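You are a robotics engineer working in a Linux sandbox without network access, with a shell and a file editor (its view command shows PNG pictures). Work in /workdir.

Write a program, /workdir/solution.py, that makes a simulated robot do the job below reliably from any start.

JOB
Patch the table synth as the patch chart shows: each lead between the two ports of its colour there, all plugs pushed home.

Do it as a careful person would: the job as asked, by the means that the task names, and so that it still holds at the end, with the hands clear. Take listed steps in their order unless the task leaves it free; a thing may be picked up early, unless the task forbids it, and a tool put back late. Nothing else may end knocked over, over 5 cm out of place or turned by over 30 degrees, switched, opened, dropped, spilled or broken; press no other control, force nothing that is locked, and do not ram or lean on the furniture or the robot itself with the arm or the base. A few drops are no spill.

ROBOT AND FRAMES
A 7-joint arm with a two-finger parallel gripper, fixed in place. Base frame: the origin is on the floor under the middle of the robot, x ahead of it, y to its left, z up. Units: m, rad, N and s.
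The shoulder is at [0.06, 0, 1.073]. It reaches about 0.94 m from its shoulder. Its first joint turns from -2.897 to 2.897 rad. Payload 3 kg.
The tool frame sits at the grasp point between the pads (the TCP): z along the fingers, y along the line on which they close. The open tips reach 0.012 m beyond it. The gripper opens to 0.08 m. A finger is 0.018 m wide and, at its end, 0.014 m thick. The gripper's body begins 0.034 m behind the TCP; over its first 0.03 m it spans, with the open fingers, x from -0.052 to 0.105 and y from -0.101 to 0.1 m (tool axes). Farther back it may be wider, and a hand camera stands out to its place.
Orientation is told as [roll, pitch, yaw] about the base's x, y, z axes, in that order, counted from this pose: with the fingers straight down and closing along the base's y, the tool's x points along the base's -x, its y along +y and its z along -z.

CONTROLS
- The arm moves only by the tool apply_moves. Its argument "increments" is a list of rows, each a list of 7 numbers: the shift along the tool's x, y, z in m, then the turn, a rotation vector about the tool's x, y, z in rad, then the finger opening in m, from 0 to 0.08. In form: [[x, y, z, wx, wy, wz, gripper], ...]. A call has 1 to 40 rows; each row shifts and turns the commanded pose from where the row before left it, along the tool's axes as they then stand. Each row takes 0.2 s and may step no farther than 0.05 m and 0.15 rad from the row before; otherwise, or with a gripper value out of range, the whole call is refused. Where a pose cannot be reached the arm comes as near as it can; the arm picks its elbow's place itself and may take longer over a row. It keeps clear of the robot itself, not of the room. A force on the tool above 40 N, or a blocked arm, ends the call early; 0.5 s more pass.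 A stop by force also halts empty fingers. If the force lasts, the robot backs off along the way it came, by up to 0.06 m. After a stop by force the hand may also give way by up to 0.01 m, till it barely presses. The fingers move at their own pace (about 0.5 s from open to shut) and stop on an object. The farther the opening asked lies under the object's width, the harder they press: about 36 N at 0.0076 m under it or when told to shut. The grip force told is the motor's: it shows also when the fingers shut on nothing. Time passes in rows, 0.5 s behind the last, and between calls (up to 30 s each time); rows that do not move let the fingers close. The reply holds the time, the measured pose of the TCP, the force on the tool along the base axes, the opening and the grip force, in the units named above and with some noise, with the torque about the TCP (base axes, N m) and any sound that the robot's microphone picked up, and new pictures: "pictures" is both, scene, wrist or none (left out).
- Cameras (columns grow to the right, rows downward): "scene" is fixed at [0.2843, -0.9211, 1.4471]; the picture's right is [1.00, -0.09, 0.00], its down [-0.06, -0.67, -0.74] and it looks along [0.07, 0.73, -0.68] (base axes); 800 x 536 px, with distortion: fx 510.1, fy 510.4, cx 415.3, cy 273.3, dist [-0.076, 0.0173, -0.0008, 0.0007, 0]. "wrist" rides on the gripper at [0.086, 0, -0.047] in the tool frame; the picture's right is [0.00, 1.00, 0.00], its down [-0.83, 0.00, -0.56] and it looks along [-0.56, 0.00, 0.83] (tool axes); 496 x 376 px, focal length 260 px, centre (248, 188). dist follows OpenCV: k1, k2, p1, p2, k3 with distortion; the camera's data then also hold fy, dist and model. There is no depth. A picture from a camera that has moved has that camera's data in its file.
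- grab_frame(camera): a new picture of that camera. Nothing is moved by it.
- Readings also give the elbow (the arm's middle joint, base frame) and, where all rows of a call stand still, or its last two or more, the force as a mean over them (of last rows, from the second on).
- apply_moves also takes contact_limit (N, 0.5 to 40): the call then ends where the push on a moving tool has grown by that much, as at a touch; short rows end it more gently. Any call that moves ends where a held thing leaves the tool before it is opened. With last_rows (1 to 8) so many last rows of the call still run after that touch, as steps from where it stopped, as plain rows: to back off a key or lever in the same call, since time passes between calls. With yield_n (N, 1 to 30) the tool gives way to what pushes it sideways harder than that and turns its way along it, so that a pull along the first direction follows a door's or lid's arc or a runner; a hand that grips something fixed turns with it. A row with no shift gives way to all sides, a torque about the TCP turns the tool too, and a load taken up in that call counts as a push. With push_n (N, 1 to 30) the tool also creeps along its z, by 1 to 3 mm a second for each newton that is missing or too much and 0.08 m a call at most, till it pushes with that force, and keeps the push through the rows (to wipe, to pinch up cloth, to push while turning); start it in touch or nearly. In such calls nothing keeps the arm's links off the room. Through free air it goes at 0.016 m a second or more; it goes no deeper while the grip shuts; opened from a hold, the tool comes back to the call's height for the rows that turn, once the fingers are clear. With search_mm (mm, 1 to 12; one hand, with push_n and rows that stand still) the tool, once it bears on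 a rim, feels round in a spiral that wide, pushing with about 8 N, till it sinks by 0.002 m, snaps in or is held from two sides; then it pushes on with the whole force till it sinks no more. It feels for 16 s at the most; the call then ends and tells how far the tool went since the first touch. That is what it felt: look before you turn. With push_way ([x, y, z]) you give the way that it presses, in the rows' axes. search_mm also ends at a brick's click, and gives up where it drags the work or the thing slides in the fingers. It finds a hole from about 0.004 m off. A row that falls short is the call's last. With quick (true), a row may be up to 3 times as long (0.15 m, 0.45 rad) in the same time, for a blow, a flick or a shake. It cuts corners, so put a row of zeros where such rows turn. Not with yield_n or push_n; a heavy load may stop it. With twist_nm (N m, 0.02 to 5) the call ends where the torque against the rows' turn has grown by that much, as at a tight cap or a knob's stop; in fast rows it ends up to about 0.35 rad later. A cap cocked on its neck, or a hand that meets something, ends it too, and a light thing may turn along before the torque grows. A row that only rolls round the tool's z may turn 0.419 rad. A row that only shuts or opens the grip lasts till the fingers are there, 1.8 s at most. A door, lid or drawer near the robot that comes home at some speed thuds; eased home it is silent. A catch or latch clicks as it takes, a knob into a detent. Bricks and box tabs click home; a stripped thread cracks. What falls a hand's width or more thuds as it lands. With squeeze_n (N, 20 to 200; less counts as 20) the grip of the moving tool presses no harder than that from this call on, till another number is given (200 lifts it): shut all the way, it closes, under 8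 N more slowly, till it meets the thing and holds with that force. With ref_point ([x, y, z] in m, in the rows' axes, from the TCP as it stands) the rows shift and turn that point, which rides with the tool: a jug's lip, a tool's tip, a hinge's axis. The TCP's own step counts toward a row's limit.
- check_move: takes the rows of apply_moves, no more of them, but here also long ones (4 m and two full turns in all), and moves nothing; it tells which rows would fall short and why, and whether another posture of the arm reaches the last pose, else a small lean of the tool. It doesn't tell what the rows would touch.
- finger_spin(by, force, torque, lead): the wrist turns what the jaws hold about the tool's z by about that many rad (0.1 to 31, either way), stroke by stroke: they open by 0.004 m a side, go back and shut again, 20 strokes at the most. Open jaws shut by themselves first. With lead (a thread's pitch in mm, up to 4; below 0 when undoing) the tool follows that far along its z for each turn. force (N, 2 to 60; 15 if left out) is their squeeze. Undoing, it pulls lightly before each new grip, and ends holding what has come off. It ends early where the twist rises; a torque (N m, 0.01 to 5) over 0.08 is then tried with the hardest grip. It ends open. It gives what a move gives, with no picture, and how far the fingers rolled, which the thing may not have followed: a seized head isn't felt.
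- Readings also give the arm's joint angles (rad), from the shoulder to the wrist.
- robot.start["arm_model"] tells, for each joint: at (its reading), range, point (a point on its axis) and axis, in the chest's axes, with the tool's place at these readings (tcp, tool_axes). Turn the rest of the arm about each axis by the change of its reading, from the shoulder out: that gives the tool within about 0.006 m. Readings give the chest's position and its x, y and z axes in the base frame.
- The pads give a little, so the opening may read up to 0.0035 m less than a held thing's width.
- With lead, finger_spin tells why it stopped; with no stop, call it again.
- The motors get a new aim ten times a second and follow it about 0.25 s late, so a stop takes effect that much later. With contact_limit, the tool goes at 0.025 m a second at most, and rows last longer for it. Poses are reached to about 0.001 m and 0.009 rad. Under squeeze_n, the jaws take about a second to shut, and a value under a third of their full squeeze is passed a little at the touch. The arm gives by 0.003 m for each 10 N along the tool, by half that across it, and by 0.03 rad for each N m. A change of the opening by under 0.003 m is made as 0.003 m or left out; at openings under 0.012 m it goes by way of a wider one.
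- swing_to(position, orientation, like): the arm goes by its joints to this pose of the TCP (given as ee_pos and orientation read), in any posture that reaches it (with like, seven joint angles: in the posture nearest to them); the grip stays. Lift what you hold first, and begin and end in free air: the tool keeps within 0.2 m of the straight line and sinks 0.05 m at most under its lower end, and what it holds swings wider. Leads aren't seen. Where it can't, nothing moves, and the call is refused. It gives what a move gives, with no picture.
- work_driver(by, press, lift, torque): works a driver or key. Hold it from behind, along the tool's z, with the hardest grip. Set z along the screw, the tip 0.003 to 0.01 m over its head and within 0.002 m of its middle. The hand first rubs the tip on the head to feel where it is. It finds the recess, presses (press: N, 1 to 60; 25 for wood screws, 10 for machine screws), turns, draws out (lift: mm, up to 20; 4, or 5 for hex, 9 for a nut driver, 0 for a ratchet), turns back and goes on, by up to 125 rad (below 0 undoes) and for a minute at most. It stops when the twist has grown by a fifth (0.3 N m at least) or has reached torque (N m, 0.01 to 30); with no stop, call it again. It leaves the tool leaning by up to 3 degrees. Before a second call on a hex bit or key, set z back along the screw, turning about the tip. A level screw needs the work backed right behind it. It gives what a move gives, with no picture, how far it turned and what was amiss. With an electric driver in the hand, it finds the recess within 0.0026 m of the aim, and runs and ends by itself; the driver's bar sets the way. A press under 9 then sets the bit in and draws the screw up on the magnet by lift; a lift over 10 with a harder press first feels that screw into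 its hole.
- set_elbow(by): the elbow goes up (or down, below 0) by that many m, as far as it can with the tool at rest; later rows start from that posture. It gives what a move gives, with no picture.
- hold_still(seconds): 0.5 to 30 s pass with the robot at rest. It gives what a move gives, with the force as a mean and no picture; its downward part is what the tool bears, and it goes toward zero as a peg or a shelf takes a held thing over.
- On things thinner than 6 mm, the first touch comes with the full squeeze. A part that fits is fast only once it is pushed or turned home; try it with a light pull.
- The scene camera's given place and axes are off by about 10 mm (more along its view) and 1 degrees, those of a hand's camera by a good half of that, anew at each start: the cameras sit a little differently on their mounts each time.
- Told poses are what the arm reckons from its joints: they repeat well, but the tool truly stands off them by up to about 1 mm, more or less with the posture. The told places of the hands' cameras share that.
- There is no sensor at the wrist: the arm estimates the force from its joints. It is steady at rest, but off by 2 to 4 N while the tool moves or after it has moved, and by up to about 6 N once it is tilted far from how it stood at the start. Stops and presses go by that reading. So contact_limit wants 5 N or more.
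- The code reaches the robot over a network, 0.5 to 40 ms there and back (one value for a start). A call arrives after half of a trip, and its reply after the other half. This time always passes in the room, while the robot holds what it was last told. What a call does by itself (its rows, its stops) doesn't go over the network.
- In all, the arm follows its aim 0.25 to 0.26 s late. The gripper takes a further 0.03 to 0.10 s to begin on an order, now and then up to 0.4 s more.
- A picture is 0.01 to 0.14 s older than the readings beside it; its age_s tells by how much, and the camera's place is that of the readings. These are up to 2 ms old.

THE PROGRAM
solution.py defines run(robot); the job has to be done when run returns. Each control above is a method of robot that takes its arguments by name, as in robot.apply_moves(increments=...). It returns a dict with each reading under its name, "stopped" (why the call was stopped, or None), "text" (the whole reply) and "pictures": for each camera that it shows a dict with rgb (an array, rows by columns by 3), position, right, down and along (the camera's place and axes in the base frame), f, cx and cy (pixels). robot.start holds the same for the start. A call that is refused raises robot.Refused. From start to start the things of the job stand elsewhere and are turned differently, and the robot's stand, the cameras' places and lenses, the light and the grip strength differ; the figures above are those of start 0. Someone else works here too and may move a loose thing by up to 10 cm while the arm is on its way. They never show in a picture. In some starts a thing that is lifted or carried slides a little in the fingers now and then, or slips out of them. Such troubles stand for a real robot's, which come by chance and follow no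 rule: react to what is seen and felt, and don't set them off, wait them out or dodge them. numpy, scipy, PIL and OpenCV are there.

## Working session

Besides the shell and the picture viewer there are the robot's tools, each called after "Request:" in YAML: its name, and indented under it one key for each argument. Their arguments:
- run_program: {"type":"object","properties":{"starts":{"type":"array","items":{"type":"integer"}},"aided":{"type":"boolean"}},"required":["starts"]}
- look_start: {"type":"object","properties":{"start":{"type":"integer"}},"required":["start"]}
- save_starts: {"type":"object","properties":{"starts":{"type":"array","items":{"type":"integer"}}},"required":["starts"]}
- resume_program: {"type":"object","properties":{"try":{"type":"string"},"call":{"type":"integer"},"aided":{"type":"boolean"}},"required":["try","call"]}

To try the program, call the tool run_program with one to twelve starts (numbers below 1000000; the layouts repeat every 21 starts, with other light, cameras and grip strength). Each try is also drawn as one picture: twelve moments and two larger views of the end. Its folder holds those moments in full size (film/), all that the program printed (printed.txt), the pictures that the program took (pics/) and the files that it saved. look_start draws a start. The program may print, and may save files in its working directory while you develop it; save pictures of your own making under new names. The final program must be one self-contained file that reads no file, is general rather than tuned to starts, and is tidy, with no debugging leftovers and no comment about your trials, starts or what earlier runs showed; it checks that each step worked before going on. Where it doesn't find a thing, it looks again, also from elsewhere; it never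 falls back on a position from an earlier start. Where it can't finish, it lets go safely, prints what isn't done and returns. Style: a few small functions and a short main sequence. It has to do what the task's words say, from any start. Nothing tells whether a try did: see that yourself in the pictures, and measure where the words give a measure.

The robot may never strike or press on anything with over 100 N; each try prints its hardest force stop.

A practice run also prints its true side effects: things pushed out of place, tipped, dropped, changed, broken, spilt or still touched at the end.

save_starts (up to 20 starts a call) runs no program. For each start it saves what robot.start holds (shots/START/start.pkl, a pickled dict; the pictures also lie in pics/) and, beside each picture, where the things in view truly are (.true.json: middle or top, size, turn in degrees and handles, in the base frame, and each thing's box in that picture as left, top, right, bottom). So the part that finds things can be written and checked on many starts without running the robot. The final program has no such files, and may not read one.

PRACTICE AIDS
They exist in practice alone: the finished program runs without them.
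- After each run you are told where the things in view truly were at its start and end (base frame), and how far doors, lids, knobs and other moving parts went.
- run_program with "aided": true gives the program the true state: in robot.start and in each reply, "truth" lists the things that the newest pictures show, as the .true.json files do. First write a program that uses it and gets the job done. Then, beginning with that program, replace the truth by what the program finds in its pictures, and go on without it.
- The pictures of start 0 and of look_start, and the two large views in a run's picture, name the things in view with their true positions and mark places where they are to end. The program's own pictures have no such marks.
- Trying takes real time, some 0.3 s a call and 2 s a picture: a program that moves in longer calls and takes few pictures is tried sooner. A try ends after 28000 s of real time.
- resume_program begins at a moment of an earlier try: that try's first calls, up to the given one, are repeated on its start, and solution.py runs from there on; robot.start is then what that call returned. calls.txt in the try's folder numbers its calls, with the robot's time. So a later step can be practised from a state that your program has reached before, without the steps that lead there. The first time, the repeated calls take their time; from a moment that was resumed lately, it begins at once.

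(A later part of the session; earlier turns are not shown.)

```bash
cd /workdir && cat src/e_job.py
```

```text
# ---------------------------------------------------------------- the job

class Job:
    def __init__(self, robot):
        self.arm = Arm(robot)
        self.panel = self.chart = self.white = None
        self.patch = {}           # colour: its two ports
        self.seated = []          # the ports that hold their plugs
        self.loose = {}           # colour: its loose plugs as last seen
        self.lanes = None         # where on the table plugs lay at first, in the panel's frame
        self.missed = []          # poses in which a grasp failed

    @property
    def table(self):
        return self.panel.origin[2] - SYNTH_HEIGHT

    def hole(self, port):
        return self.panel.out(GRID[PORTS.index(port)] * PORT_PITCH)

    # ---- keeping clear

    def distance(self, points):
        """How far points are from the synth, its knobs, the seated plugs and the chart."""
        boxes = [(self.panel, [-0.07, -END_WALL, -0.1], [0.13, END_WALL, 0]),
                 (self.panel, [0.099, -0.133, 0], [0.123, 0.133, 0.014]),
                 (self.chart, [-0.01, -0.22, -0.15], [0.31, 0.22, 0.004])]
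        boxes += [(level(self.hole(port)), [-0.007, -0.007, 0], [0.007, 0.007, 0.047]) for port in self.seated]
        gaps = [np.maximum(low - local, local - high).max(-1) for frame, low, high in boxes for local in [frame.into(points)]]
        return np.min(gaps, 0)

    def clearance(self, pose, opening):
        """The room round the hand; the fingers may come a little closer than its other parts."""
        hand, tips = tool(pose).out(HAND), tool(pose).out(fingers(opening))
        return min(self.distance(hand).min(), hand[:, 2].min() - self.table, self.distance(tips).min() + 0.003)

    def route(self, goal):
        """Poses that lead up, across and down to the goal, as low as is safe."""
        start = self.arm.pose
        for height in self.table + np.array([0.21, 0.26, 0.31, 0.37]):
            ends = [raised(pose, max(height - pose[2], 0)) for pose in (start, goal)]
            across = [within_reach(pose) for pose in np.linspace(*ends, int(length((goal - start)[:2]) / 0.1) + 2)]
            if self.chart is None or all(self.clearance(pose, OPEN) > 0.015 for pose in np.linspace(across[:-1], across[1:], 4)[1:-1].reshape(-1, 6)):
                break
        return across + [goal]

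    def travel(self, goal):
        if not self.arm.go(*self.route(goal), step=0.025 if self.arm.opening == SHUT else 0.045):
            raise Trouble("the arm was stopped on its way")
        if not self.arm.arrived(goal, 0.02):
            raise Trouble("the arm falls short of a pose")

    # ---- looking

    def find_synth(self):
        """Finds the panel, and measures the hand camera's mounting error on its rings."""
        arm, free = self.arm, len(PORTS) - len(self.seated)
        arm.go(within_reach(np.r_[arm.pose[:2], 1.12, 0, 0, arm.pose[5]]))
        for radius, angle in product((0.47, 0.56, 0.4), np.radians([10, 45, -25, 75, -55])):
            arm.go(looking(heading(angle) * radius + 0.775 * UP, 0.45, angle, 0.5))
            view = arm.look()
            grid = find_port_grid(view, 0.775, 0.75 * free)
            if grid:
                break
        else:
            raise Trouble("the synth is not in sight")
        slack = np.r_[[0.1] * 4, [0.03] * 3, [0.04] * 3]
        shots = [(view.picture, ring_pixels(view, grid, 0.006))]
        self.panel, arm.mount = fit_panel(shots, level(grid.origin, grid.yaw), arm.mount, slack)
        for yaw, pitch in ((-1.3, 0.2), (0, 0), (1.4, 0.5)):
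            arm.go(looking(self.panel.origin, 0.24, self.panel.yaw + yaw, pitch))
            view = arm.look()
            shots.append((view.picture, ring_pixels(view, self.panel, 0.02)))
            self.panel, arm.mount = fit_panel(shots, self.panel, arm.mount, slack)
        if min(len(rings) for _, rings in shots) < 0.5 * free:
            raise Trouble("the ports do not show clearly")
        self.white = paper_white(view, self.panel)

    def read_chart(self):
        target, yaw = self.panel.out([0.3, 0, 0.09]), self.panel.yaw
        for distance, aside in ((0.4, 0), (0.34, 0), (0.38, 0.12), (0.38, -0.12), (0.3, 0)):
            self.arm.go(looking(target + self.panel.axes[:, 1] * aside, distance, yaw, -0.1))
            view = self.arm.look()
            fit, chart = find_chart(view, self.panel)
            patch = read_patch(view, chart)
            if fit > 0.4 and patch == self.patch and all(len(ports) == 2 for ports in patch.values()):
                self.chart = chart
                return
            if fit > 0.3:
                target, yaw, self.patch = chart.out([CHART_RISE, 0, 0]), chart.yaw, patch
        raise Trouble("the chart cannot be read")

    def check_panel(self, view):
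        """Updates the panel's place from the rings in view; tells whether there were any."""
        rings = ring_pixels(view, self.panel, 0.005)
        if rings:
            slack = np.r_[0.01, 0.01, 0, 0.003, np.zeros(6)]
            self.panel, _ = fit_panel([(view.picture, rings)], self.panel, self.arm.mount, slack)
        return bool(rings)

    def outward(self, side):
        return self.panel.yaw + side * np.pi / 2

    def survey(self, spot, yaw, distance=0.3, stands=((-0.06, 0.55), (0.06, 0.55))):
        """Views of a place on the table, from stands given as a shift sideways and a pitch."""
        self.arm.opening, views = OPEN, []
        for aside, pitch in stands:
            pose = looking(np.r_[spot[:2], self.table] + aside * heading(yaw + np.pi / 2), distance, yaw, pitch)
            while self.clearance(pose, OPEN) < 0.025:
                pose = within_reach(raised(pose, 0.02))
            self.travel(pose)
            views.append(self.arm.look())
        return views

    def sights(self, colour, views):
        return [(view, likeness(view.rgb, self.white, colour)) for view in views]

    def loose_plugs(self, colour, views):
        seated = [self.hole(port) + 0.017 * UP for port in self.seated]
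        found = [(score, plug) for score, plug in find_plugs(self.sights(colour, views), self.table)
                 if self.distance(plug[:3]) > 0 and all(length(plug[:3] - place) > 0.02 for place in seated)]
        return [(score, plug) for score, plug in found[:len(self.free_ports(colour))] if score > 0.75 * found[0][0]]

    def find_leads(self, colours):
        """Looks at the table on both sides of the synth and notes where these leads' loose plugs lie."""
        found = {colour: [] for colour in colours}
        for side in (1, -1):
            views = self.survey(self.panel.out([0.03, side * 0.26, 0]), self.outward(side), 0.36)
            for colour in colours:
                found[colour] = max(found[colour], self.loose_plugs(colour, views), key=lambda fits: sum(score - 0.4 for score, _ in fits))
        self.loose.update({colour: [plug for _, plug in found[colour]] for colour in colours})

    def free_ports(self, colour):
        return [port for port in self.patch[colour] if port not in self.seated]

    def locate(self, colour):
        """The lead's loose plugs and the views that show them: where they were last, else anywhere."""
        for again in (False, True):
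            if again or not self.loose[colour]:
                self.find_leads([colour])
            for plug in self.loose[colour][:1]:
                views = self.survey(plug[:3], plug[3] + np.pi)
                self.loose[colour] = [plug for _, plug in self.loose_plugs(colour, views)]
                if self.loose[colour]:
                    return self.loose[colour], views
        raise Awkward("no loose plug is in sight")

    # ---- taking hold

    def clutter(self, views):
        """A function that tells how much of the loose leads shows where the fingers would come down."""
        colours = [colour for colour in self.patch if colour != "white" or self.free_ports(colour)]
        shown = [(view, np.max([likeness(view.rgb, self.white, colour) for colour in colours], 0)) for view in views]

        def under(pose, opening):
            tips = np.array(list(product(np.linspace(-0.009, 0.009, 7), both(*opening / 2 + np.linspace(0.001, 0.015, 7)), [0.005])))
            return np.min([view.sample(like, tool(pose).out(tips)[None]) for view, like in shown], 0).mean()
        return under

    def best_grasp(self, grasps, views, crowded):
        """The reachable one of (cost, pose, opening, ...) that costs least, with clutter and lack of room counted in."""
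        under, rated = self.clutter(views), []
        for cost, pose, opening, *rest in sorted(grasps, key=lambda grasp: grasp[0]):
            if len(rated) > 9 and cost > rated[9][0]:
                break
            shifted = [(under(other, opening) + 5 * abs(aside), other) for aside in (0, -0.0025, 0.0025)
                       for other in [pose + np.r_[aside * tool(pose).axes[:, 1], 0, 0, 0]]]
            crowding, pose = min(shifted, key=lambda choice: choice[0])
            room = self.clearance(pose, opening)
            cost += 8 * crowding + ramp(room, 0.014, 0.004) + sum(2 * ramp(length((pose - other)[:3]), 0.02, 0) for other in self.missed)
            cost += 4 * ramp(abs(pose[5] - easy_yaw(pose[5], pose[:3])), 0.35, 0.75) + 2 * ramp(abs(stretch(pose) - 0.475), 0.2, 0.245)
            if room > 0.004 and crowding < crowded:
                rated = sorted(rated + [(cost, pose, opening, *rest)], key=lambda grasp: grasp[0])
        for _, pose, *rest in rated[:16]:
            if self.arm.reaches(*self.route(pose)):
                return pose, *rest
        raise Awkward("there is no room for the fingers")

    def take(self, pose, sink=0.0):
        """Lowers the fingers to the pose, and by as much farther as they are free to sink, and shuts them gently."""
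        arm = self.arm
        if not arm.arrived(raised(pose, 0.08), 0.04):
            self.travel(within_reach(raised(pose, 0.08)))
        self.missed.append(pose)
        arm.go(raised(pose, 0.025))
        arm.settle(raised(pose, 0.025))
        arm.feel(raised(pose, -sink), 7)
        if arm.pose[2] - pose[2] > 0.005:
            raise Awkward("something lies in the fingers' way")
        arm.grip(SHUT, squeeze_n=20)

    def pick(self, colour):
        """Looks closely at a plug and takes it by its barrel; gives how it lies in the tool frame."""
        arm = self.arm
        plugs, views = self.locate(colour)
        pose, _, aimed, _ = self.best_grasp(plug_grasps(plugs), views, 0.13)
        arm.opening = 0.05
        self.travel(within_reach(raised(pose, 0.13) + np.r_[tool(pose).axes[:2, 1] * 0.05, 0, 0, 0, 0]))
        views = [arm.look()]
        arm.go(within_reach(raised(pose, 0.08)))
        views.append(arm.look())
        near = [plug for _, plug in self.loose_plugs(colour, views) if length(plug[:3] - aimed[:3]) < 0.02]
        if not near:
            raise Trouble("a plug is no longer where it was")
        pose, arm.opening, _, held = self.best_grasp(plug_grasps(near), views, 0.13)
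        self.take(pose)
        arm.rise(0.04, step=0.01)
        if not arm.holds_plug():
            raise Trouble("the fingers missed a plug")
        self.missed.pop()
        return held

    # ---- turning it upright

    def arc(self, x, side, point, way, reach):
        """Poses that swing the hand over the pin's tip while that rests on an end wall, at this x of the panel."""
        inward, facing = -side * self.panel.axes[:, 1], np.sign(way[0])
        dip = np.arctan2(way[2], abs(way[0]))
        first, spot = max(dip, 0.4), self.panel.out([x, side * END_WALL, -0.012])
        poses = []
        for done in np.linspace(0, 1, 9):
            angle = first + (np.pi / 2 - first) * done
            place = spot - inward * (PIN_RADIUS * np.sin(angle) + reach * np.cos(angle)) + UP * reach * np.sin(angle)
            held = point * [1 - done, 0, 1] - [CREEP * facing * done, 0, 0]
            poses.append(placing(held, place, bearing(-facing * inward), facing * (dip - first) * (1 - done)))
        return [poses[0] - np.r_[0.007 * inward, 0, 0, 0]] + poses

    def stand_up(self, point, way, reach):
        """Turns the held plug in the fingers till it points along them; gives where its tip should then be."""
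        arm, here = self.arm, self.panel.into(self.arm.pose[:3])
        side, rated = np.sign(here[1]), []
        for x in np.arange(-0.055, 0.12, 0.007):
            poses = self.arc(x, side, point, way, reach)
            room = min(self.clearance(pose, 0.014) for pose in poses[:6:2])
            if room > 0.004:
                rated.append((abs(x - here[0]) + 0.1 * ramp(room, 0.014, 0.004), poses))
        if not rated:
            raise Trouble("there is no room to turn a plug")
        poses = min(rated, key=lambda rating: rating[0])[1]
        self.travel(raised(poses[0], 0.03))
        if not arm.feel(poses[0], 8):
            raise Trouble("something is in the way at the synth's wall")
        arm.settle(poses[0])
        arm.go(*poses[1:], step=0.004)
        arm.go(arm.pose + np.r_[side * 0.003 * self.panel.axes[:, 1], 0, 0, 0], raised(arm.pose, 0.03), step=0.01)
        arm.grip(SHUT, squeeze_n=200)
        if not arm.holds_plug():
            raise Trouble("a plug slipped out")
        return np.array([-CREEP * np.sign(way[0]), 0, point[2] + reach])

    # ---- plugging it in

    def measure_tip(self, port, tip, yaw, sweep):
        """Finds the pin's tip in the tool frame: its line of sight from pictures, its z from a touch on the panel.

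        On the way the pin circles the port, so that no cord stays under the plug's shoulder.
        """
        arm, shots = self.arm, []

        def over(height, aside=0.0, angle=np.pi / 2):
            return placing(tip + aside * heading(angle), self.hole(port) + height * UP, yaw)

        def look():
            shots.append((arm.look(), tool(arm.pose)))
            if not self.check_panel(shots[-1][0]):
                raise Trouble("the ports are not where they were")

        self.travel(over(0.1, -0.012))
        look()
        arm.go(over(0.06))
        look()
        arm.go(over(0.016, 0.012), step=0.01)
        if arm.feel(over(-0.018, 0.012)):
            raise Trouble("a plug does not stand in the fingers")
        tip = np.array([tip[0], 0, arm.pose[2] - self.panel.origin[2]])
        circle = [over(0.0025, sweep, angle) for angle in np.linspace(0.5, 2.5, 9) * np.pi]
        arm.go(*circle, over(0.0025), over(0.014), step=0.01)
        arm.settle(over(0.014))
        look()
        clearness, y, end = find_pin(shots, tip[0])
        eye = shots[-1][1].into(shots[-1][0].camera.origin)
        ray = np.array([tip[0], y, end - 0.0016]) - eye
        found = eye + ray * (tip[2] - eye[2]) / ray[2]
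        if not arm.holds_plug() or clearness < 0.15 or abs(found[0] - tip[0]) > 0.018:
            raise Trouble("a plug does not stand in the fingers")
        return found

    def enter(self, port, tip, yaw, pitch):
        """Sets the pin into the port, feeling round it where the first try meets the panel; gives the mouth's height."""
        arm = self.arm
        for aside in [(0, 0), (0.0025, 0), (-0.0025, 0), (0, 0.002), (0, -0.002)]:
            mouth = placing(tip + [*aside, 0], self.hole(port), yaw, pitch)
            arm.settle(raised(mouth, 0.006))
            arm.rise(-0.024, step=0.004, contact_limit=6)
            if mouth[2] - arm.pose[2] > 0.004:
                return mouth[2]
            arm.rise(0.006)

    def push_home(self, mouth):
        """Works the pin down its port and pushes till it snaps in; else draws it out again."""
        arm = self.arm
        sways = [(0.003, 0), (-0.003, 0), (0, 0.002), (0, -0.002), (0.005, 0), (-0.005, 0)]
        while sways and mouth - arm.pose[2] < 0.015:
            if not arm.press(14):
                arm.press(14, sways.pop(0))
        for sway in (None, None, None, (0.002, 0), (-0.004, 0), None, None):
            if not arm.snapped and 0.015 <= mouth - arm.pose[2] < 0.038:
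                arm.press(29, sway)
        arm.ease()
        if not arm.snapped:
            arm.ease()
            arm.snapped = not arm.feel(np.r_[arm.pose[:2], mouth + 0.005, arm.pose[3:]], 14) and mouth - arm.pose[2] > 0.025

    def plug_in(self, port, tip):
        arm = self.arm
        arm.snapped, yaw = False, easy_yaw(arm.pose[5], self.hole(port))
        for sweep in (0.011, 0.018, 0.018):
            found = self.measure_tip(port, tip, yaw, sweep)
            mouth = self.enter(port, found, yaw, (tip[0] - found[0]) / found[2])
            if mouth:
                self.push_home(mouth)
            if arm.snapped:
                self.seated.append(port)
                arm.grip(EASED)
                arm.rise(0.08)
                return
        raise Trouble("a plug does not go home")

    # ---- laying leads on the table

    def side_of(self, point):
        return np.sign(self.panel.into(point[:3])[1])

    def landing(self, ports, side, skip=None):
        """A rating, a port and the freest place within a cord's reach of it to lay a plug that comes from this side."""
        others = np.array([plug[:3] - heading(plug[3]) * back for colour, plugs in self.loose.items() if colour != skip
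                           for plug in plugs for back in np.arange(-0.05, 0.2, 0.01)] + [np.zeros(3)])
        rated = []
        for port, to, aside in product(ports, (1, -1), np.linspace(-0.6, 0.6, 19)):
            way, lanes = heading(self.outward(to) + aside), np.r_[self.lanes[self.lanes[:, 1] * to > 0, 0], -0.02, 0.08]
            spot = np.r_[self.hole(port)[:2], self.table] + LAID_OUT * way
            (x, y, _), radius = self.panel.into(spot), length((spot - SHOULDER)[:2])
            room = length(others[:, None] - spot - np.linspace(-0.03, 0.09, 7)[:, None] * way).min()
            faults = [0.1 * abs(x - lanes.mean()), 0.3 * max(radius - 0.66, 0.38 - radius, 0), 0.015 * (to != side),
                      2 * max(lanes.min() + 0.08 - x, x - lanes.max(), 0), 0.5 * max(to * y - END_WALL - 0.16, 0),
                      max(0.11 - self.distance(spot + 0.03 * UP), 0)]
            rated.append((min(room, 0.08) - sum(faults), port, spot))
        return max(rated, key=lambda rating: rating[0])

    def laying(self, port, spot, hang, yaw):
        """Poses that lift a plug, whose tip hangs so far under the fingers, and lay it on the spot, tail toward the port."""
        start, way = self.arm.pose, heading(bearing(spot - self.hole(port)))
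        foot, anchor, side = spot + 0.065 * way, self.hole(port) + 0.06 * UP, self.side_of(start)
        beside = side == self.side_of(spot) and abs(self.panel.into(start[:3])[1]) > END_WALL
        top = np.r_[start[:2], self.table + hang + (0.06 if beside else 0.19)]
        top += heading(self.outward(side)) * 0.1 * (hang == CORD_LENGTH)
        points = [*np.linspace(top, np.r_[foot[:2], top[2]], 4), foot + (hang + 0.03) * UP]
        points += [foot + 0.96 * hang * (UP * np.cos(angle) - way * np.sin(angle)) for angle in np.linspace(0.1, 1, 6)]
        if port in self.seated:
            points = [anchor + (point - anchor) * min(1, (CORD_LENGTH + 0.04 - hang) / length(point - anchor)) for point in points]
        yaws = np.interp(range(len(points)), (0, 3), (start[5], hanging(foot, yaw)[5]))
        return [pose for pose in map(hanging, points, yaws) if self.clearance(pose, EASED) > 0.005]

    def lay_out(self, colour):
        """Lets the held lead's other plug down on a free place; gives the port for the held one."""
        arm = self.arm
        _, port, spot = self.landing(self.patch[colour], self.side_of(arm.pose), colour)
        yaw = bearing(spot - self.hole(port))
        poses = self.laying(port, spot, CORD_LENGTH, yaw)
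        self.loose[colour] = [np.r_[spot, yaw, 0]]
        if not (arm.go(*poses[:5], step=0.03) and arm.go(poses[5], step=0.006) and arm.go(*poses[6:], step=0.02)):
            raise Trouble("a plug slipped out")
        return port

    def put_down(self, colour, hang=0.065, twist=0.0):
        """Lays the plug that is in or near the fingers on a free place, and lets go."""
        arm, side = self.arm, self.side_of(self.arm.pose)
        if arm.opening == SHUT and arm.reading["gripper_width"] > 0.001:
            ports = [port for port in self.patch[colour] if port in self.seated] or [(1, 1) if side > 0 else (4, 1)]
            _, port, spot = self.landing(ports, side)
            yaw = bearing(spot - self.hole(port))
            self.loose[colour] = [np.r_[spot, yaw, 0]]
            for pose in self.laying(port, spot, hang, yaw + twist):
                arm.go(pose, step=0.005, contact_limit=10, squeeze_n=20)
        arm.grip(0.03)
        arm.rise(0.1)

    def tow(self, colour):
        """Takes a lead by its cord, near a plug that cannot be grasped where it lies, and lays that plug elsewhere."""
        ends = [plug[:3] for plug in self.loose[colour]]
        middle = (ends + [self.hole(port) for port in self.patch[colour] if port in self.seated] + [self.panel.origin])[0]
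        views = self.survey(middle, self.outward(self.side_of(middle)), 0.33, ((-0.07, 0.6), (0.07, 0.6), (0, 0.15)))
        parts = [plug[:3] + heading(*plug[3:]) * ahead for plugs in self.loose.values() for plug in plugs for ahead in (-0.01, 0.01, 0.03)]
        pieces = [piece for piece in find_cord(self.sights(colour, views), middle, self.table)
                  if self.distance(piece[:3]) > 0 and all(length(piece[:3] - part) > 0.022 for part in parts)]
        ends = ends or sorted((piece[:3] for piece in pieces), key=lambda point: length(point - middle))[-1:]
        floors = [self.table + SYNTH_HEIGHT * (self.distance(np.r_[piece[:2], self.table]) < 0.015) for piece in pieces]
        pose, self.arm.opening, hang, twist = self.best_grasp(cord_grasps(pieces, floors, ends), views, 1)
        self.take(pose, 0.005)
        if self.arm.reading["gripper_width"] < 0.001:
            raise Trouble("the fingers missed a cord")
        self.put_down(colour, hang, twist)

    # ---- one plug after the other

    def next_lead(self, colours):
        """The lead that is half done, else the one whose second plug would find the most room."""
        def room(colour):
            if len(self.free_ports(colour)) == 1:
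                return 1
            return self.landing(self.patch[colour], self.side_of(self.loose[colour][0]), colour)[0] if self.loose[colour] else -1
        return max(colours, key=room)

    def patch_plug(self, colour):
        self.arm.unwind()
        tip = self.stand_up(*self.pick(colour))
        ports = self.free_ports(colour)
        self.plug_in(self.lay_out(colour) if len(ports) == 2 else ports[0], tip)
        if len(ports) == 1:
            self.loose[colour] = []

    def attempt(self, step, colour):
        """Runs a step; after a trouble, frees the hand and makes sure of the synth's place. Gives the trouble."""
        try:
            step(colour)
        except Trouble as trouble:
            print(f"{colour}: {trouble}")
            self.put_down(colour)
            if not self.check_panel(self.survey(self.panel.origin, self.panel.yaw, 0.33, [(0, 0.4)])[0]):
                self.find_synth()
            return trouble

    def look_round(self):
        self.find_synth()
        self.read_chart()
        self.find_leads(self.patch)
        self.lanes = self.panel.into(np.reshape([plug[:3] for plugs in self.loose.values() for plug in plugs], (-1, 3)))

    def patch_leads(self, colours):
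        failures = dict.fromkeys(colours, 0)
        while waiting := [colour for colour in colours if self.free_ports(colour) and failures[colour] < 5]:
            colour = self.next_lead(waiting)
            trouble = self.attempt(self.patch_plug, colour)
            failures[colour] += bool(trouble)
            if isinstance(trouble, Awkward):
                self.attempt(self.tow, colour)


def run(robot):
    job = Job(robot)
    job.look_round()
    job.patch_leads(job.patch)
    job.travel(looking(job.panel.origin, 0.35, job.panel.yaw, 0.4))
    print("not done:", {colour: job.free_ports(colour) for colour in job.patch if job.free_ports(colour)})
```

```bash
cd /workdir && cat src/z_dbg.py dev/brief.py dev/show.sh; ls; ls runs 2>/dev/null | tail -20
```

```text
# ======== practice logging
import pickle as _pk, time as _tm, io as _io, contextlib as _cl
np.set_printoptions(precision=4, suppress=True, linewidth=200)
_log = open('log.txt', 'w'); _S = {'n': 0, 'job': None, 'tag': '', 'calls': 0, 'sum': []}
def L(*a): print(*a, file=_log, flush=True)
def _fmt(v):
    if isinstance(v, View): return 'V'
    if isinstance(v, Frame): return f'F({v.origin},{v.yaw:.4f})'
    if isinstance(v, (list, tuple)): return '[' + ', '.join(_fmt(x) for x in v) + ']'
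    if isinstance(v, np.ndarray): return str(v) if v.size < 12 else 'arr'
    if isinstance(v, float): return f'{v:.4f}'
    return str(v)
def _wrap(owner, name, res=True):
    f = getattr(owner, name) if owner else globals()[name]
    def g(*a, **k):
        old = _S['tag']; _S['tag'] = name; t = _tm.process_time(); args = _fmt(a[1:] if owner else a)
        if owner: L(f'> {name} {args} call {_S["calls"]} t {_S["job"].arm.reading["clock"]} q {_S["job"].arm.reading["joint angles"]}')
        try: r = f(*a, **k)
        except Trouble as e: L(f'! {name}: {e}'); raise
        finally: _S['tag'] = old
        if res and r is not None: L(f'< {name} {_fmt(r)} cpu {_tm.process_time() - t:.1f}')
        return r
    setattr(owner, name, g) if owner else globals().__setitem__(name, g)
for _n in _WRAP_JOB if '_WRAP_JOB' in globals() else 'patch_plug loose_plugs best_grasp pick stand_up measure_tip enter push_home put_down find_leads read_chart lay_out tow take locate'.split():
    if hasattr(Job, _n): _wrap(Job, _n)
for _n in ('find_pin', 'find_chart', 'read_patch'):
    if _n in globals(): _wrap(None, _n)
class _Robot:
    def __init__(s, r): s.r = r; s.start = r.start; s.Refused = r.Refused
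    def __getattr__(s, n):
        f = getattr(s.r, n)
        def g(**k):
            o = f(**k); _S['calls'] += 1; job = _S['job']
            if n == 'grab_frame':
                _S['n'] += 1; d = dict(o['pictures'][k['camera']]); a = job.arm
                d.update(pose=a.pose, mount=a.mount, truth=o.get('truth'), white=job.white, seated=list(job.seated),
                         panel=job.panel and (job.panel.origin, job.panel.yaw), chart=job.chart and (job.chart.origin, job.chart.axes), colour=_S.get('colour'))
                nm = f'{_S["n"]:03d}_{_S["tag"]}'; _pk.dump(d, open(nm + '.pkl', 'wb')); L('  pic', nm)
                for t in o.get('truth') or []:
                    if 'plug' in t['name'] and length(np.array(t['centre']) - a.pose[:3]) < 0.03: L('   truth in hand', t['name'], tool(a.pose).into(t['centre']), t.get('tilt'))
            elif n == 'check_move':
                if 'would fall short' in o: L('  short', str(o['would fall short'])[:150])
            elif 'out of reach' in o['text'] or n == 'swing_to':
                L('  reach', _S['calls'], n, o['joint angles'], o['text'][o['text'].find('out of reach'):][:150].split('\n')[0])
            elif o['stopped'] or o.get('heard') or 'push_n' in k or max(map(abs, o['force'])) > 5:
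                L('  ', _S['calls'], {a: b for a, b in k.items() if a not in ('increments', 'push_way')}, o['ee_pos'], o['orientation'], 'F', o['force'], o['gripper_width'], o.get('heard', ''), str(o['stopped'])[:75])
            return o
        return g
_init = Job.__init__
def _init2(s, r): _S['job'] = s; _init(s, r)
Job.__init__ = _init2
_pp = Job.patch_plug
def _pp2(s, colour, *a): _S['colour'] = colour; return _pp(s, colour, *a)
Job.patch_plug = _pp2
def dbg_look(job):
    job.arm.look()
def print(*a, **k):
    import builtins
    if 'file' not in k: builtins.print(*a, file=_log, flush=True); _S['sum'].append(' '.join(map(str, a)))
    else: builtins.print(*a, **k)
_run = run
def run(robot):
    _run(_Robot(robot)); _S['tag'] = 'end'; _S['job'].arm.look(); open('summary.txt', 'w').write('\n'.join(_S['sum']) + '\n')
import sys,re
for d in sys.argv[1:]:
    print('==',d); out=''
    for l in open(d+'/log.txt'):
        l=l.rstrip()
        if l.startswith('> patch_plug'):
            print(out); m=re.match(r'> patch_plug \[(\w+).*call (\d+) t (\S+)',l); out=f'{m[1]} c{m[2]} t{float(m[3]):.0f}:'; push=0; seen=False
        elif l.startswith('BACK'): out+=' B'+l[5:]
        elif l.startswith('< best_grasp'):
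            v=[float(x) for x in re.findall(r'-?\d+\.\d*',l)]
            out+=f' g(r{v[8]:.1f} p{v[9]:.2f} w{v[15]:.1f} L{v[18]*1000:.0f})' if '_g' in out[-2:] else ''
            out=out.replace('_g','') if 'g(' in out[-30:] else out+'_g'
        elif 'truth in hand' in l and not seen and 'MT' in out: seen=True; out+=' '+re.sub(r'\s+',' ',l[l.index('['):])
        elif l.startswith('> measure_tip'): out+=' MT'+l[15:21]
        elif l.startswith('> tow'): out+=' TOW'
        elif l.startswith('> find_leads') and out: out+=' SEARCH'
        elif l.startswith('  pic') and 'pick' in l and ' pic' not in out: out+=' pic'+l[6:9]
        elif 'push_n' in l: out+=('s' if "'push_n': 15" in l else 'P')+(' snap' if 'snap' in l else '')
        elif l.startswith('> push_home'): out+=' '
        elif l.startswith('! ') and not l.startswith('! patch_plug'): out+=' !'+l[2:60] if '!' not in out else ''
        elif l.startswith('  short'): out+='~'
        elif 'thud' in l: out+=' THUD'
        elif 'above 40' in l or 'blocked' in l or 'left the' in l: out+=' STOP'
        elif l.startswith('not done') or l.startswith('Not') or l.startswith('All'): out+='\n'+l
    print(out)
awk -v a="call $2 " -v n=$3 'index($0,"> patch_plug")&&index($0,a){f=1} f&&n-->0' runs/$1/log.txt | grep -v "^> best_grasp\|^> loose_plugs\|^< locate" | cut -c1-${4:-190}
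build.sh
dev
pics
runs
shots
sol.py
solution.py
src
src_v1
src_v2
start0
v
016_start3
017_start0
017_start14
017_start17
017_start6
018_start1
019_start0
019_start14
019_start5
019_start9
020_start5
021_start9
022_start0
022_start14
022_start5
022_start9
023_start0
023_start10
023_start5
023_start9
```

```bash
cd /workdir && cat dev/x1.py && grep -v "^> best_grasp\|^> loose_plugs\|^< locate\|^< loose" runs/023_start0/log.txt | cut -c1-210 | head -170
```

```text
import pickle as _p
def which(robot):
    pos=np.array(robot.start['pictures']['scene']['position'])
    return POS[min(POS, key=lambda k: length(np.array(k)-pos))]
def run(robot):
    job = Job(robot); n = which(robot)
    job.look_round(); arm = job.arm
    if n == 5:
        job.patch_leads(['green'])
    elif n == 0:      # second plug left to fall where it likes
        for c in ('blue',):
            tip = job.stand_up(*job.pick(c)); job.plug_in((4, 0), tip); job.loose[c] = []
            job.patch_leads([c])
    elif n == 9:      # lead dropped over the synth
        c = 'red'; job.pick(c); arm.rise(0.3); job.travel(np.r_[job.panel.out([0, 0.05, 0.15]), 0, 0, arm.pose[5]]); arm.grip(0.05)
        job.patch_leads([c])
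    elif n == 10:     # second plug dropped over the panel
        c = 'purple'; job.patch_plug(c); job.stand_up(*job.pick(c)); job.travel(np.r_[job.panel.out([0.02, -0.03, 0.13]), 0, 0, arm.pose[5]]); arm.grip(0.05)
        job.patch_leads([c])
    job.travel(looking(job.panel.origin, 0.35, job.panel.yaw, 0.4))
    print("not done:", job.seated)
POS = {(0.2843, -0.9211, 1.4471): 0, (0.1, -0.3943, 1.6194): 1, (0.3567, -0.6323, 1.5062): 2, (0.0686, 0.3347, 1.5337): 3, (0.7046, -1.1109, 1.9686): 4, (-0.5709, 0.7517, 1.7907): 5, (-0.2338, -0.926, 1.772): 6, (0.6336, -0.3545, 1.6388): 7, (0.0645, -0.6257, 1.3865): 8, (-0.0952, -0.3603, 1.458): 9, (0.6193, -0.503, 1.5752): 10, (-0.3182, 0.3557, 1.4162): 11, (-0.1788, -0.5622, 1.7901): 12, (-0.1422, 0.8113, 1.5629): 13, (0.0859, -0.7751, 1.5897): 14, (-0.0404, 0.7912, 1.669): 15, (0.3379, -0.6071, 1.9067): 16, (0.2832, -1.0303, 1.7549): 17, (0.0566, -0.8889, 1.4406): 18, (-0.0424, -0.9696, 1.8473): 19, (-0.4315, 0.5103, 1.4614): 20}
  pic 001_
  pic 002_
  pic 003_
  pic 004_
> read_chart [] call 9 t 15.8 q [-0.986, -0.265, 0.731, 2.74, -0.585, 0.597, -1.236]
  pic 005_read_chart
< find_chart [0.6374, F([ 0.64   -0.2358  0.7282],0.1527)] cpu 1.0
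< read_patch {'red': [(0, 0), (1, 0)], 'purple': [(0, 1), (4, 1)], 'yellow': [(1, 1), (2, 0)], 'orange': [(1, 2), (3, 0)], 'blue': [(2, 1), (4, 0)], 'green': [(3, 1), (5, 1)], 'white': [(4, 2), (5, 0)]} cpu 0.0
  pic 006_read_chart
< find_chart [0.6778, F([ 0.6407 -0.2362  0.7282],0.1534)] cpu 0.9
< read_patch {'red': [(0, 0), (1, 0)], 'purple': [(0, 1), (4, 1)], 'yellow': [(1, 1), (2, 0)], 'orange': [(1, 2), (3, 0)], 'blue': [(2, 1), (4, 0)], 'green': [(3, 1), (5, 1)], 'white': [(4, 2), (5, 0)]} cpu 0.0
> find_leads [{'red': [(0, 0), (1, 0)], 'purple': [(0, 1), (4, 1)], 'yellow': [(1, 1), (2, 0)], 'orange': [(1, 2), (3, 0)], 'blue': [(2, 1), (4, 0)], 'green': [(3, 1), (5, 1)], 'white': [(4, 2), (5, 0)]}] call 
  pic 007_find_leads
  pic 008_find_leads
  pic 009_find_leads
  pic 010_find_leads
> pick [blue] call 21 t 46.0 q [-1.138, 0.782, 0.358, 1.103, 0.091, 1.726, 0.675]
> locate [blue] call 21 t 46.0 q [-1.138, 0.782, 0.358, 1.103, 0.091, 1.726, 0.675]
  pic 011_locate
  pic 012_locate
< best_grasp [[0.5725 0.0995 0.7441 0.     0.35   1.7198], 0.0230, [0.5736 0.0926 0.7352 4.8614 0.    ], [[-0.003   0.      0.0083], [ 0.9394 -0.      0.3429], 0.0540]] cpu 0.2
  pic 013_pick
  pic 014_pick
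< best_grasp [[0.5721 0.1025 0.7441 0.     0.35   1.7193], 0.0230, [0.5732 0.0956 0.7352 4.8609 0.    ], [[-0.003  -0.      0.0083], [0.9394 0.     0.3429], 0.0540]] cpu 0.2
> take [[0.5721 0.1025 0.7441 0.     0.35   1.7193]] call 31 t 65.3 q [-0.6, 0.604, 0.874, 2.196, -1.101, 0.934, -0.665]
< pick [[-0.003  -0.      0.0083], [0.9394 0.     0.3429], 0.0540] cpu 2.4
> stand_up [[-0.003  -0.      0.0083], [0.9394 0.     0.3429], 0.0540] call 35 t 73.4 q [-0.536, 0.693, 0.798, 2.168, -1.197, 0.909, -0.593]
< stand_up [-0.0057  0.      0.0623] cpu 0.1
> measure_tip [[4, 0], [-0.0057  0.      0.0623], 1.6420, 0.0110] call 41 t 88.5 q [-1.166, 0.377, 1.014, 2.466, -0.625, 0.564, -1.279]
  pic 015_measure_tip
   truth in hand blue plug [-0.0046  0.      0.0263] 2
  pic 016_measure_tip
   truth in hand blue plug [-0.0035 -0.0002  0.0262] 2
   47 {'contact_limit': 6} [0.491, -0.2743, 0.8373] [-0.002, 0.004, 1.643] F [0.2, 1.0, 1.1] 0.0128  stopped in row 5: the force on the tool changed by as much as was asked; th
  pic 017_measure_tip
   truth in hand blue plug [-0.0036 -0.      0.0263] 2
< find_pin [0.71740264, 0.0004, 0.0673] cpu 0.0
< measure_tip [-0.0042  0.0003  0.0641] cpu 0.4
> enter [[4, 0], [-0.0042  0.0003  0.0641], 1.6420, -0.0228] call 49 t 100.6 q [-1.632, 0.501, 0.997, 2.342, -0.723, 0.653, -1.724]
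   53 {'contact_limit': 6} [0.4794, -0.2759, 0.8235] [0.001, -0.029, 1.642] F [0.1, 1.4, -2.9] 0.0128  stopped in row 8: the force on the tool changed by as much as was asked; th
< enter 0.8372 cpu 0.0
> push_home [0.8372] call 53 t 105.5 q [-1.58, 0.578, 0.923, 2.32, -0.792, 0.628, -1.689]
   54 {'push_n': 14, 'yield_n': 1} [0.4799, -0.2755, 0.8186] [0.008, -0.03, 1.644] F [-0.6, 1.1, 12.5] 0.0128  None
   55 {'push_n': 29, 'yield_n': 1} [0.4798, -0.275, 0.8071] [0.01, -0.035, 1.646] F [-0.3, 0.7, 17.2] 0.0128 snap None
> patch_plug [blue] call 58 t 113.2 q [-1.74, 0.443, 1.127, 2.34, -0.583, 0.731, -1.829]
> pick [blue] call 58 t 113.2 q [-1.74, 0.443, 1.127, 2.34, -0.583, 0.731, -1.829]
> locate [blue] call 58 t 113.2 q [-1.74, 0.443, 1.127, 2.34, -0.583, 0.731, -1.829]
> find_leads [[blue]] call 58 t 113.2 q [-1.74, 0.443, 1.127, 2.34, -0.583, 0.731, -1.829]
  pic 018_find_leads
  pic 019_find_leads
  pic 020_find_leads
  pic 021_find_leads
  pic 022_locate
  pic 023_locate
< best_grasp [[ 0.5151 -0.0104  0.7595  0.     -0.17   -1.7501], 0.0275, [ 0.5142 -0.0125  0.7535  1.1415 -0.693 ], [[0.0013 0.     0.0077], [0.8584 0.     0.5129], 0.0440]] cpu 0.3
  pic 024_pick
  pic 025_pick
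< best_grasp [[ 0.5149 -0.013   0.7582  0.     -0.17   -1.7702], 0.0275, [ 0.5139 -0.015   0.7523  1.1214 -0.7011], [[0.0013 0.     0.0077], [0.8542 0.     0.5199], 0.0440]] cpu 0.4
> take [[ 0.5149 -0.013   0.7582  0.     -0.17   -1.7702]] call 76 t 139.8 q [-0.033, 0.199, 0.023, 2.517, -0.37, 0.48, 2.068]
< pick [[0.0013 0.     0.0077], [0.8542 0.     0.5199], 0.0440] cpu 3.7
> stand_up [[0.0013 0.     0.0077], [0.8542 0.     0.5199], 0.0440] call 83 t 151.2 q [0.525, 0.363, -0.482, 2.51, 0.005, 0.351, 1.833]
   86 {} [0.5145, -0.0356, 0.8128] [0.002, -0.007, 1.644] F [0.7, 8.7, 0.4] 0.0137  None
< stand_up [-0.0057  0.      0.0517] cpu 0.1
> measure_tip [[2, 1], [-0.0057  0.      0.0517], 1.6410, 0.0110] call 88 t 169.2 q [0.84, 0.295, -0.848, 2.525, 0.499, 0.469, -2.08]
  pic 026_measure_tip
   truth in hand blue plug [-0.0002  0.0003  0.0114] 7
  pic 027_measure_tip
   truth in hand blue plug [-0.0005  0.0002  0.0105] 7
   94 {'contact_limit': 6} [0.4367, -0.1833, 0.8215] [0.002, -0.002, 1.641] F [0.8, 2.7, 0.0] 0.0137  stopped in row 6: the force on the tool changed by as much as was asked; th
  pic 028_measure_tip
   truth in hand blue plug [ 0.     -0.0001  0.0109] 7
< find_pin [0.61110693, 0.0006, 0.0503] cpu 0.0
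< measure_tip [-0.0053  0.0006  0.0483] cpu 0.4
> enter [[2, 1], [-0.0053  0.0006  0.0483], 1.6410, -0.0088] call 99 t 183.4 q [1.491, -0.272, -2.075, 2.66, -0.614, 0.421, -1.669]
   103 {'contact_limit': 6} [0.4255, -0.1825, 0.815] [0.001, -0.011, 1.641] F [0.7, 1.0, 0.9] 0.0137  stopped in row 6: the force on the tool changed by as much as was asked; th
< enter 0.8215 cpu 0.0
> push_home [0.8215] call 103 t 188.0 q [1.606, -0.346, -2.218, 2.637, -0.75, 0.398, -1.571]
   104 {'push_n': 14, 'yield_n': 1} [0.4254, -0.1825, 0.8149] [0.0, -0.009, 1.641] F [-0.1, 2.1, 15.1] 0.0137  None
   105 {'push_n': 14} [0.4253, -0.1826, 0.8149] [-0.002, -0.011, 1.642] F [0.3, 10.2, 15.9] 0.0137  None
   106 {'push_n': 14, 'yield_n': 1} [0.4254, -0.1824, 0.8149] [0.0, -0.007, 1.639] F [0.0, 0.0, 14.2] 0.0137  None
   107 {'push_n': 14} [0.4252, -0.182, 0.8147] [-0.002, 0.0, 1.644] F [2.5, -4.8, 11.1] 0.0137  None
   108 {'push_n': 14, 'yield_n': 1} [0.4256, -0.182, 0.8147] [0.005, -0.005, 1.643] F [-0.2, -0.3, 13.1] 0.0137  None
   109 {'push_n': 14} [0.4252, -0.182, 0.8147] [-0.002, -0.007, 1.644] F [4.2, 2.7, 16.1] 0.0137  None
   110 {'push_n': 14, 'yield_n': 1} [0.4253, -0.1821, 0.8145] [0.005, -0.009, 1.642] F [-0.5, 0.0, 14.3] 0.0137  None
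   111 {'push_n': 14} [0.4256, -0.1821, 0.8144] [0.011, -0.009, 1.642] F [-2.1, -0.4, 14.0] 0.0137  None
   112 {'push_n': 14, 'yield_n': 1} [0.4255, -0.1821, 0.8144] [0.007, -0.011, 1.644] F [-0.5, 1.7, 14.0] 0.0137  None
   113 {'push_n': 14} [0.4256, -0.1822, 0.8144] [0.009, -0.012, 1.646] F [-1.8, 12.4, 16.2] 0.0137  None
   114 {'push_n': 14, 'yield_n': 1} [0.4254, -0.182, 0.8144] [0.005, -0.009, 1.649] F [-1.8, 2.6, 20.3] 0.0137  None
   115 {'push_n': 14} [0.4251, -0.1798, 0.8125] [0.005, -0.002, 1.649] F [3.1, -4.6, 10.3] 0.0137  None
> measure_tip [[2, 1], [-0.0057  0.      0.0517], 1.6410, 0.0180] call 118 t 209.5 q [1.517, -0.319, -2.108, 2.655, -0.698, 0.428, -1.606]
  pic 029_measure_tip
   truth in hand blue plug [0.0011 0.0002 0.0103] 2
  pic 030_measure_tip
   truth in hand blue plug [ 0.0006 -0.0005  0.0109] 2
   124 {'contact_limit': 6} [0.4373, -0.1826, 0.8213] [-0.003, -0.004, 1.639] F [-1.0, 1.3, 4.9] 0.0137  stopped in row 6: the force on the tool changed by as much as was asked; th
  pic 031_measure_tip
   truth in hand blue plug [0.0011 0.0001 0.0108] 3
< find_pin [0.7093909, 0.0006, 0.0543] cpu 0.0
< measure_tip [-0.0008  0.0004  0.0481] cpu 0.4
> enter [[2, 1], [-0.0008  0.0004  0.0481], 1.6410, -0.1025] call 127 t 222.3 q [1.499, -0.264, -2.084, 2.667, -0.595, 0.407, -1.693]
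   129 {'contact_limit': 6} [0.4252, -0.1823, 0.8147] [-0.002, -0.099, 1.636] F [0.7, 1.7, 0.7] 0.0137  stopped in row 6: the force on the tool changed by as much as was asked; th
< enter 0.8210 cpu 0.0
> push_home [0.8210] call 129 t 225.0 q [1.548, -0.379, -2.173, 2.628, -0.595, 0.424, -1.724]
   130 {'push_n': 14, 'yield_n': 1} [0.4254, -0.1822, 0.8147] [0.002, -0.094, 1.635] F [0.2, 1.1, 14.1] 0.0137  None
   131 {'push_n': 14} [0.4254, -0.1823, 0.8146] [0.002, -0.096, 1.635] F [0.4, 8.3, 15.3] 0.0137  None
   132 {'push_n': 14, 'yield_n': 1} [0.4255, -0.1822, 0.8146] [0.004, -0.094, 1.635] F [-0.1, 0.8, 14.3] 0.0137  None
   133 {'push_n': 14} [0.4253, -0.1818, 0.8145] [0.0, -0.089, 1.634] F [2.3, -3.7, 11.4] 0.0137  None
   134 {'push_n': 14, 'yield_n': 1} [0.4254, -0.1818, 0.8145] [0.002, -0.091, 1.634] F [-0.6, 1.9, 17.3] 0.0137  None
   135 {'push_n': 14} [0.4251, -0.1818, 0.8144] [-0.004, -0.092, 1.637] F [4.3, 0.7, 15.6] 0.0137  None
   136 {'push_n': 14, 'yield_n': 1} [0.4253, -0.1818, 0.8144] [0.004, -0.094, 1.633] F [0.4, 1.0, 13.4] 0.0137  None
   137 {'push_n': 14} [0.4256, -0.1818, 0.8144] [0.009, -0.096, 1.632] F [-2.3, 1.4, 14.1] 0.0137  None
   138 {'push_n': 14, 'yield_n': 1} [0.4253, -0.1818, 0.8144] [0.002, -0.096, 1.635] F [2.6, 0.6, 12.8] 0.0137  None
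   139 {'push_n': 14} [0.4254, -0.1819, 0.8144] [0.003, -0.1, 1.637] F [0.7, 13.2, 15.6] 0.0137  None
   140 {'push_n': 14, 'yield_n': 1} [0.4255, -0.1818, 0.8144] [0.005, -0.098, 1.639] F [-0.2, 0.7, 13.3] 0.0137  None
   141 {'push_n': 14} [0.4248, -0.1791, 0.8118] [0.003, -0.096, 1.642] F [4.0, -5.8, 3.2] 0.0137  None
   142 {} [0.4246, -0.1787, 0.8119] [0.002, -0.092, 1.641] F [5.1, -5.6, 0.9] 0.0137  None
   143 {} [0.4245, -0.1786, 0.8119] [0.002, -0.094, 1.641] F [4.6, -5.4, 1.0] 0.0137  None
> measure_tip [[2, 1], [-0.0057  0.      0.0517], 1.6410, 0.0180] call 144 t 246.6 q [1.471, -0.358, -2.073, 2.641, -0.559, 0.461, -1.744]
  pic 032_measure_tip
   truth in hand blue plug [0.0024 0.0003 0.01  ] 3
  pic 033_measure_tip
   truth in hand blue plug [0.003  0.0003 0.0102] 3
   150 {'contact_limit': 6} [0.4365, -0.1819, 0.8214] [0.002, -0.002, 1.635] F [1.2, 1.4, -0.4] 0.0137  stopped in row 6: the force on the tool changed by as much as was asked; th
  pic 034_measure_tip
   truth in hand blue plug [ 0.0026 -0.0003  0.0097] 3
< find_pin [0.78014404, 0.0006, 0.0613] cpu 0.0
< measure_tip [0.0057 0.0002 0.0482] cpu 0.5
> enter [[2, 1], [0.0057 0.0002 0.0482], 1.6410, -0.2360] call 154 t 260.4 q [1.525, -0.246, -2.105, 2.672, -0.583, 0.396, -1.684]
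   158 {'contact_limit': 6} [0.4256, -0.1832, 0.8149] [0.002, -0.23, 1.641] F [0.5, 2.6, 0.9] 0.0137  stopped in row 6: the force on the tool changed by as much as was asked; th
< enter 0.8214 cpu 0.0
> push_home [0.8214] call 158 t 265.3 q [1.454, -0.461, -2.103, 2.587, -0.464, 0.518, -1.876]
   159 {'push_n': 14, 'yield_n': 1} [0.4256, -0.1833, 0.8149] [-0.002, -0.232, 1.64] F [-0.7, 2.3, 14.2] 0.0137  None
   160 {'push_n': 14} [0.4255, -0.1834, 0.8148] [-0.003, -0.234, 1.642] F [0.8, 9.3, 11.9] 0.0137  None
   161 {'push_n': 14, 'yield_n': 1} [0.4255, -0.1833, 0.8148] [-0.002, -0.232, 1.64] F [-0.6, 2.5, 14.0] 0.0137  None
   162 {'push_n': 14} [0.4258, -0.183, 0.8148] [0.003, -0.227, 1.642] F [-1.9, -4.9, 12.2] 0.0137  None
   163 {'push_n': 14, 'yield_n': 1} [0.4256, -0.183, 0.8148] [-0.001, -0.229, 1.646] F [0.5, 2.3, 13.5] 0.0137  None
   164 {'push_n': 14} [0.4252, -0.183, 0.8147] [-0.009, -0.229, 1.649] F [5.5, 1.7, 12.3] 0.0137  None
   165 {'push_n': 14, 'yield_n': 1} [0.4255, -0.183, 0.8147] [0.0, -0.23, 1.644] F [3.0, 2.7, 12.7] 0.0137  None
   166 {'push_n': 14} [0.4259, -0.183, 0.8147] [0.009, -0.232, 1.641] F [-2.2, 3.3, 14.2] 0.0137  None
   167 {'push_n': 14, 'yield_n': 1} [0.4258, -0.183, 0.8147] [0.005, -0.234, 1.642] F [-0.3, 2.9, 14.0] 0.0137  None
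   168 {'push_n': 14} [0.4257, -0.1831, 0.8147] [0.003, -0.238, 1.646] F [0.9, 12.8, 15.7] 0.0137  None
   169 {'push_n': 14, 'yield_n': 1} [0.4258, -0.183, 0.8147] [0.005, -0.234, 1.644] F [0.0, 3.0, 13.7] 0.0137  None
   170 {'push_n': 14} [0.4254, -0.1801, 0.8134] [0.005, -0.227, 1.648] F [2.6, -4.4, 9.4] 0.0137  None
   172 {} [0.4251, -0.1789, 0.8139] [0.005, -0.225, 1.646] F [5.2, -4.4, -0.5] 0.0137  None
! patch_plug: a plug does not go home
blue: a plug does not go home
> put_down [blue] call 173 t 286.8 q [1.388, -0.445, -2.018, 2.597, -0.445, 0.559, -1.883]
   177 {'contact_limit': 10, 'squeeze_n': 20} [0.4743, -0.5239, 0.9761] [0.018, -0.012, -1.195] F [-0.5, 6.1, -1.5] 0.0137  stopped in row 19: the force on the tool changed by as much as was asked; t
   178 {'contact_limit': 10, 'squeeze_n': 20} [0.4791, -0.5584, 0.8645] [0.021, -0.009, -1.457] F [0.1, 7.2, -0.5] 0.0137  stopped in row 25: the force on the tool changed by as much as was asked; t
   179 {'contact_limit': 10, 'squeeze_n': 20} [0.4809, -0.5602, 0.8282] [0.019, -0.002, -1.505] F [0.8, 10.1, 0.9] 0.0137  stopped in row 9: the force on the tool changed by as much as was asked; th
   180 {'contact_limit': 10, 'squeeze_n': 20} [0.4824, -0.5568, 0.7882] [0.0, 0.016, -1.559] F [0.7, 10.9, 2.6] 0.0137  stopped in row 10: the force on the tool changed by as much as was asked; t
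   181 {'contact_limit': 10, 'squeeze_n': 20} [0.4777, -0.5545, 0.7846] [-0.002, -0.003, -1.569] F [0.2, 7.0, 2.3] 0.0137  None
   183 {'contact_limit': 10, 'squeeze_n': 20} [0.4792, -0.5376, 0.7759] [0.002, -0.007, -1.581] F [-0.7, 1.1, 1.2] 0.0137  stopped in row 4: the force on the tool changed by as much as was asked; th
   184 {'contact_limit': 10, 'squeeze_n': 20} [0.4791, -0.5365, 0.7756] [0.002, -0.007, -1.581] F [0.4, 1.1, 1.1] 0.0137  stopped in row 3: the force on the tool changed by as much as was asked; th
  pic 035_
> patch_plug [blue] call 188 t 334.6 q [0.775, -0.042, -1.178, 2.295, -0.23, 1.232, -0.353]
> pick [blue] call 188 t 334.6 q [0.775, -0.042, -1.178, 2.295, -0.23, 1.232, -0.353]
> locate [blue] call 188 t 334.6 q [0.775, -0.042, -1.178, 2.295, -0.23, 1.232, -0.353]
  pic 036_locate
  pic 037_locate
< best_grasp [[ 0.4738 -0.5251  0.7441  0.      0.35   -2.2879], 0.0230, [ 0.4766 -0.5182  0.7352  0.8537  0.    ], [[-0.003  -0.      0.0083], [ 0.9394 -0.      0.3429], 0.0540]] cpu 0.3
  pic 038_pick
  pic 039_pick
< best_grasp [[ 0.4719 -0.5264  0.7441  0.      0.35   -2.2836], 0.0230, [ 0.4746 -0.5195  0.7352  0.858   0.    ], [[-0.003   0.      0.0083], [ 0.9394 -0.      0.3429], 0.0540]] cpu 0.3
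> take [[ 0.4719 -0.5264  0.7441  0.      0.35   -2.2836]] call 198 t 352.0 q [-0.302, 1.005, -0.894, 1.562, 1.15, 1.272, 0.719]
   200 {'contact_limit': 7} [0.4722, -0.5266, 0.7479] [0.003, 0.346, -2.286] F [-0.1, 1.6, 2.3] 0.0218  stopped in row 6: the force on the tool changed by as much as was asked; th
< pick [[-0.003   0.      0.0083], [ 0.9394 -0.      0.3429], 0.0540] cpu 2.3
> stand_up [[-0.003   0.      0.0083], [ 0.9394 -0.      0.3429], 0.0540] call 202 t 359.9 q [-0.332, 1.056, -0.846, 1.55, 1.185, 1.223, 0.689]
< stand_up [-0.0057  0.      0.0623] cpu 0.1
> measure_tip [[2, 1], [-0.0057  0.      0.0623], -1.5080, 0.0110] call 210 t 378.0 q [0.346, 0.665, -1.063, 2.217, 0.881, 0.773, 0.185]
```

```bash
cd /workdir && for r in runs/022_* runs/023_*; do echo $r; grep -h "^< pick" $r/log.txt | cut -c1-100 | grep -v "0.9394 .*0.0540"; done; echo; for r in runs/022_* runs/023_*; do echo $r; awk '/^> push_home/{if(s)print s; s=$3" "} /push_n/{ if($0~/push_n.: 29/) s=s"P"; else if($0~/yield_n/) s=s"p"; else s=s"s"; if($0~/snap/) s=s"!"} END{print s}' $r/log.txt | tr '\n' ' '; echo; done
```

```text
runs/022_start0
< pick [[ 0.0013 -0.      0.0077], [-0.9856 -0.      0.1692], 0.0540] cpu 1.8
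< pick [[0.     0.     0.0065], [-1. -0.  0.], 0.0540] cpu 2.0
runs/022_start14
< pick [[-0.0038 -0.      0.0105], [ 0.9399 -0.      0.3414], 0.0540] cpu 4.0
< pick [[-0.0013 -0.      0.0077], [0.8927 0.     0.4507], 0.0540] cpu 3.0
runs/022_start5
< pick [[-0.0038  0.      0.0105], [0.9399 0.     0.3414], 0.0540] cpu 3.2
runs/022_start9
< pick [[-0.0038  0.      0.0105], [0.9399 0.     0.3414], 0.0540] cpu 2.0
< pick [[0.0013 0.     0.0077], [-0.9856  0.      0.1692], 0.0540] cpu 2.6
< pick [[0.0013 0.     0.0077], [-0.9856 -0.      0.1692], 0.0540] cpu 2.9
runs/023_start0
< pick [[0.0013 0.     0.0077], [0.8542 0.     0.5199], 0.0440] cpu 3.7
runs/023_start10
< pick [[-0.0039 -0.      0.0107], [ 0.9479 -0.      0.3186], 0.0540] cpu 3.0
< pick [[0.     0.     0.0089], [ 1.  0. -0.], 0.0540] cpu 3.2
< pick [[0.0013 0.     0.0077], [0.7819 0.     0.6234], 0.0540] cpu 4.0
runs/023_start5
< pick [[-0.0013  0.      0.0077], [-0.9578 -0.      0.2876], 0.0540] cpu 2.3
< pick [[0.     0.     0.0089], [ 1. -0.  0.], 0.0540] cpu 2.5
runs/023_start9
< pick [[ 0.     -0.      0.0089], [ 1. -0. -0.], 0.0540] cpu 3.7
< pick [[ 0.0013 -0.      0.0077], [-0.9856  0.      0.1692], 0.0540] cpu 2.1

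runs/022_start0
[[ pP! [[ PPP! [[ PP! [[ P! [[ pP! [[ PP! [[ pP! [[ pP! [[ pP! [[ P! [[ P! [[ PPPPPPP [[ P! [[ pspPP! 
runs/022_start14
[[ PP! [[ pPP! [[ pPP! [[ pPP! [[ P! [[ pP! [[ pP! [[ psppsP! [[ p [[ pPP! [[ pPP! [[ pPP! [[ pP! 
runs/022_start5
[[ pP! [[ pPP! [[ P! [[ pP! [[ pPP! [[ psPP! [[ P! [[ pP! [[ psP! [[ pspspspspP! 
runs/022_start9
[[ pPP! [[ psPP! [[ P! [[ ppPP! [[ pPP! [[ pP! [[ pPP! [[ pPP! [[ pP! [[ pP! [[0.4976 pP! [[0.5864 pPP! [[0.5458 P! [[ pPPPPPPP 
runs/023_start0
[0.8372] pP! [0.8215] pspspspspsps [0.8210] pspspspspsps [0.8214] pspspspspsps [0.8374] pP! 
runs/023_start10
[0.8429] PP! [0.8451] P! 
runs/023_start5
[0.8379] pP! [0.8423] pP! 
runs/023_start9
[0.8429] pP! [0.8343] P! 
```

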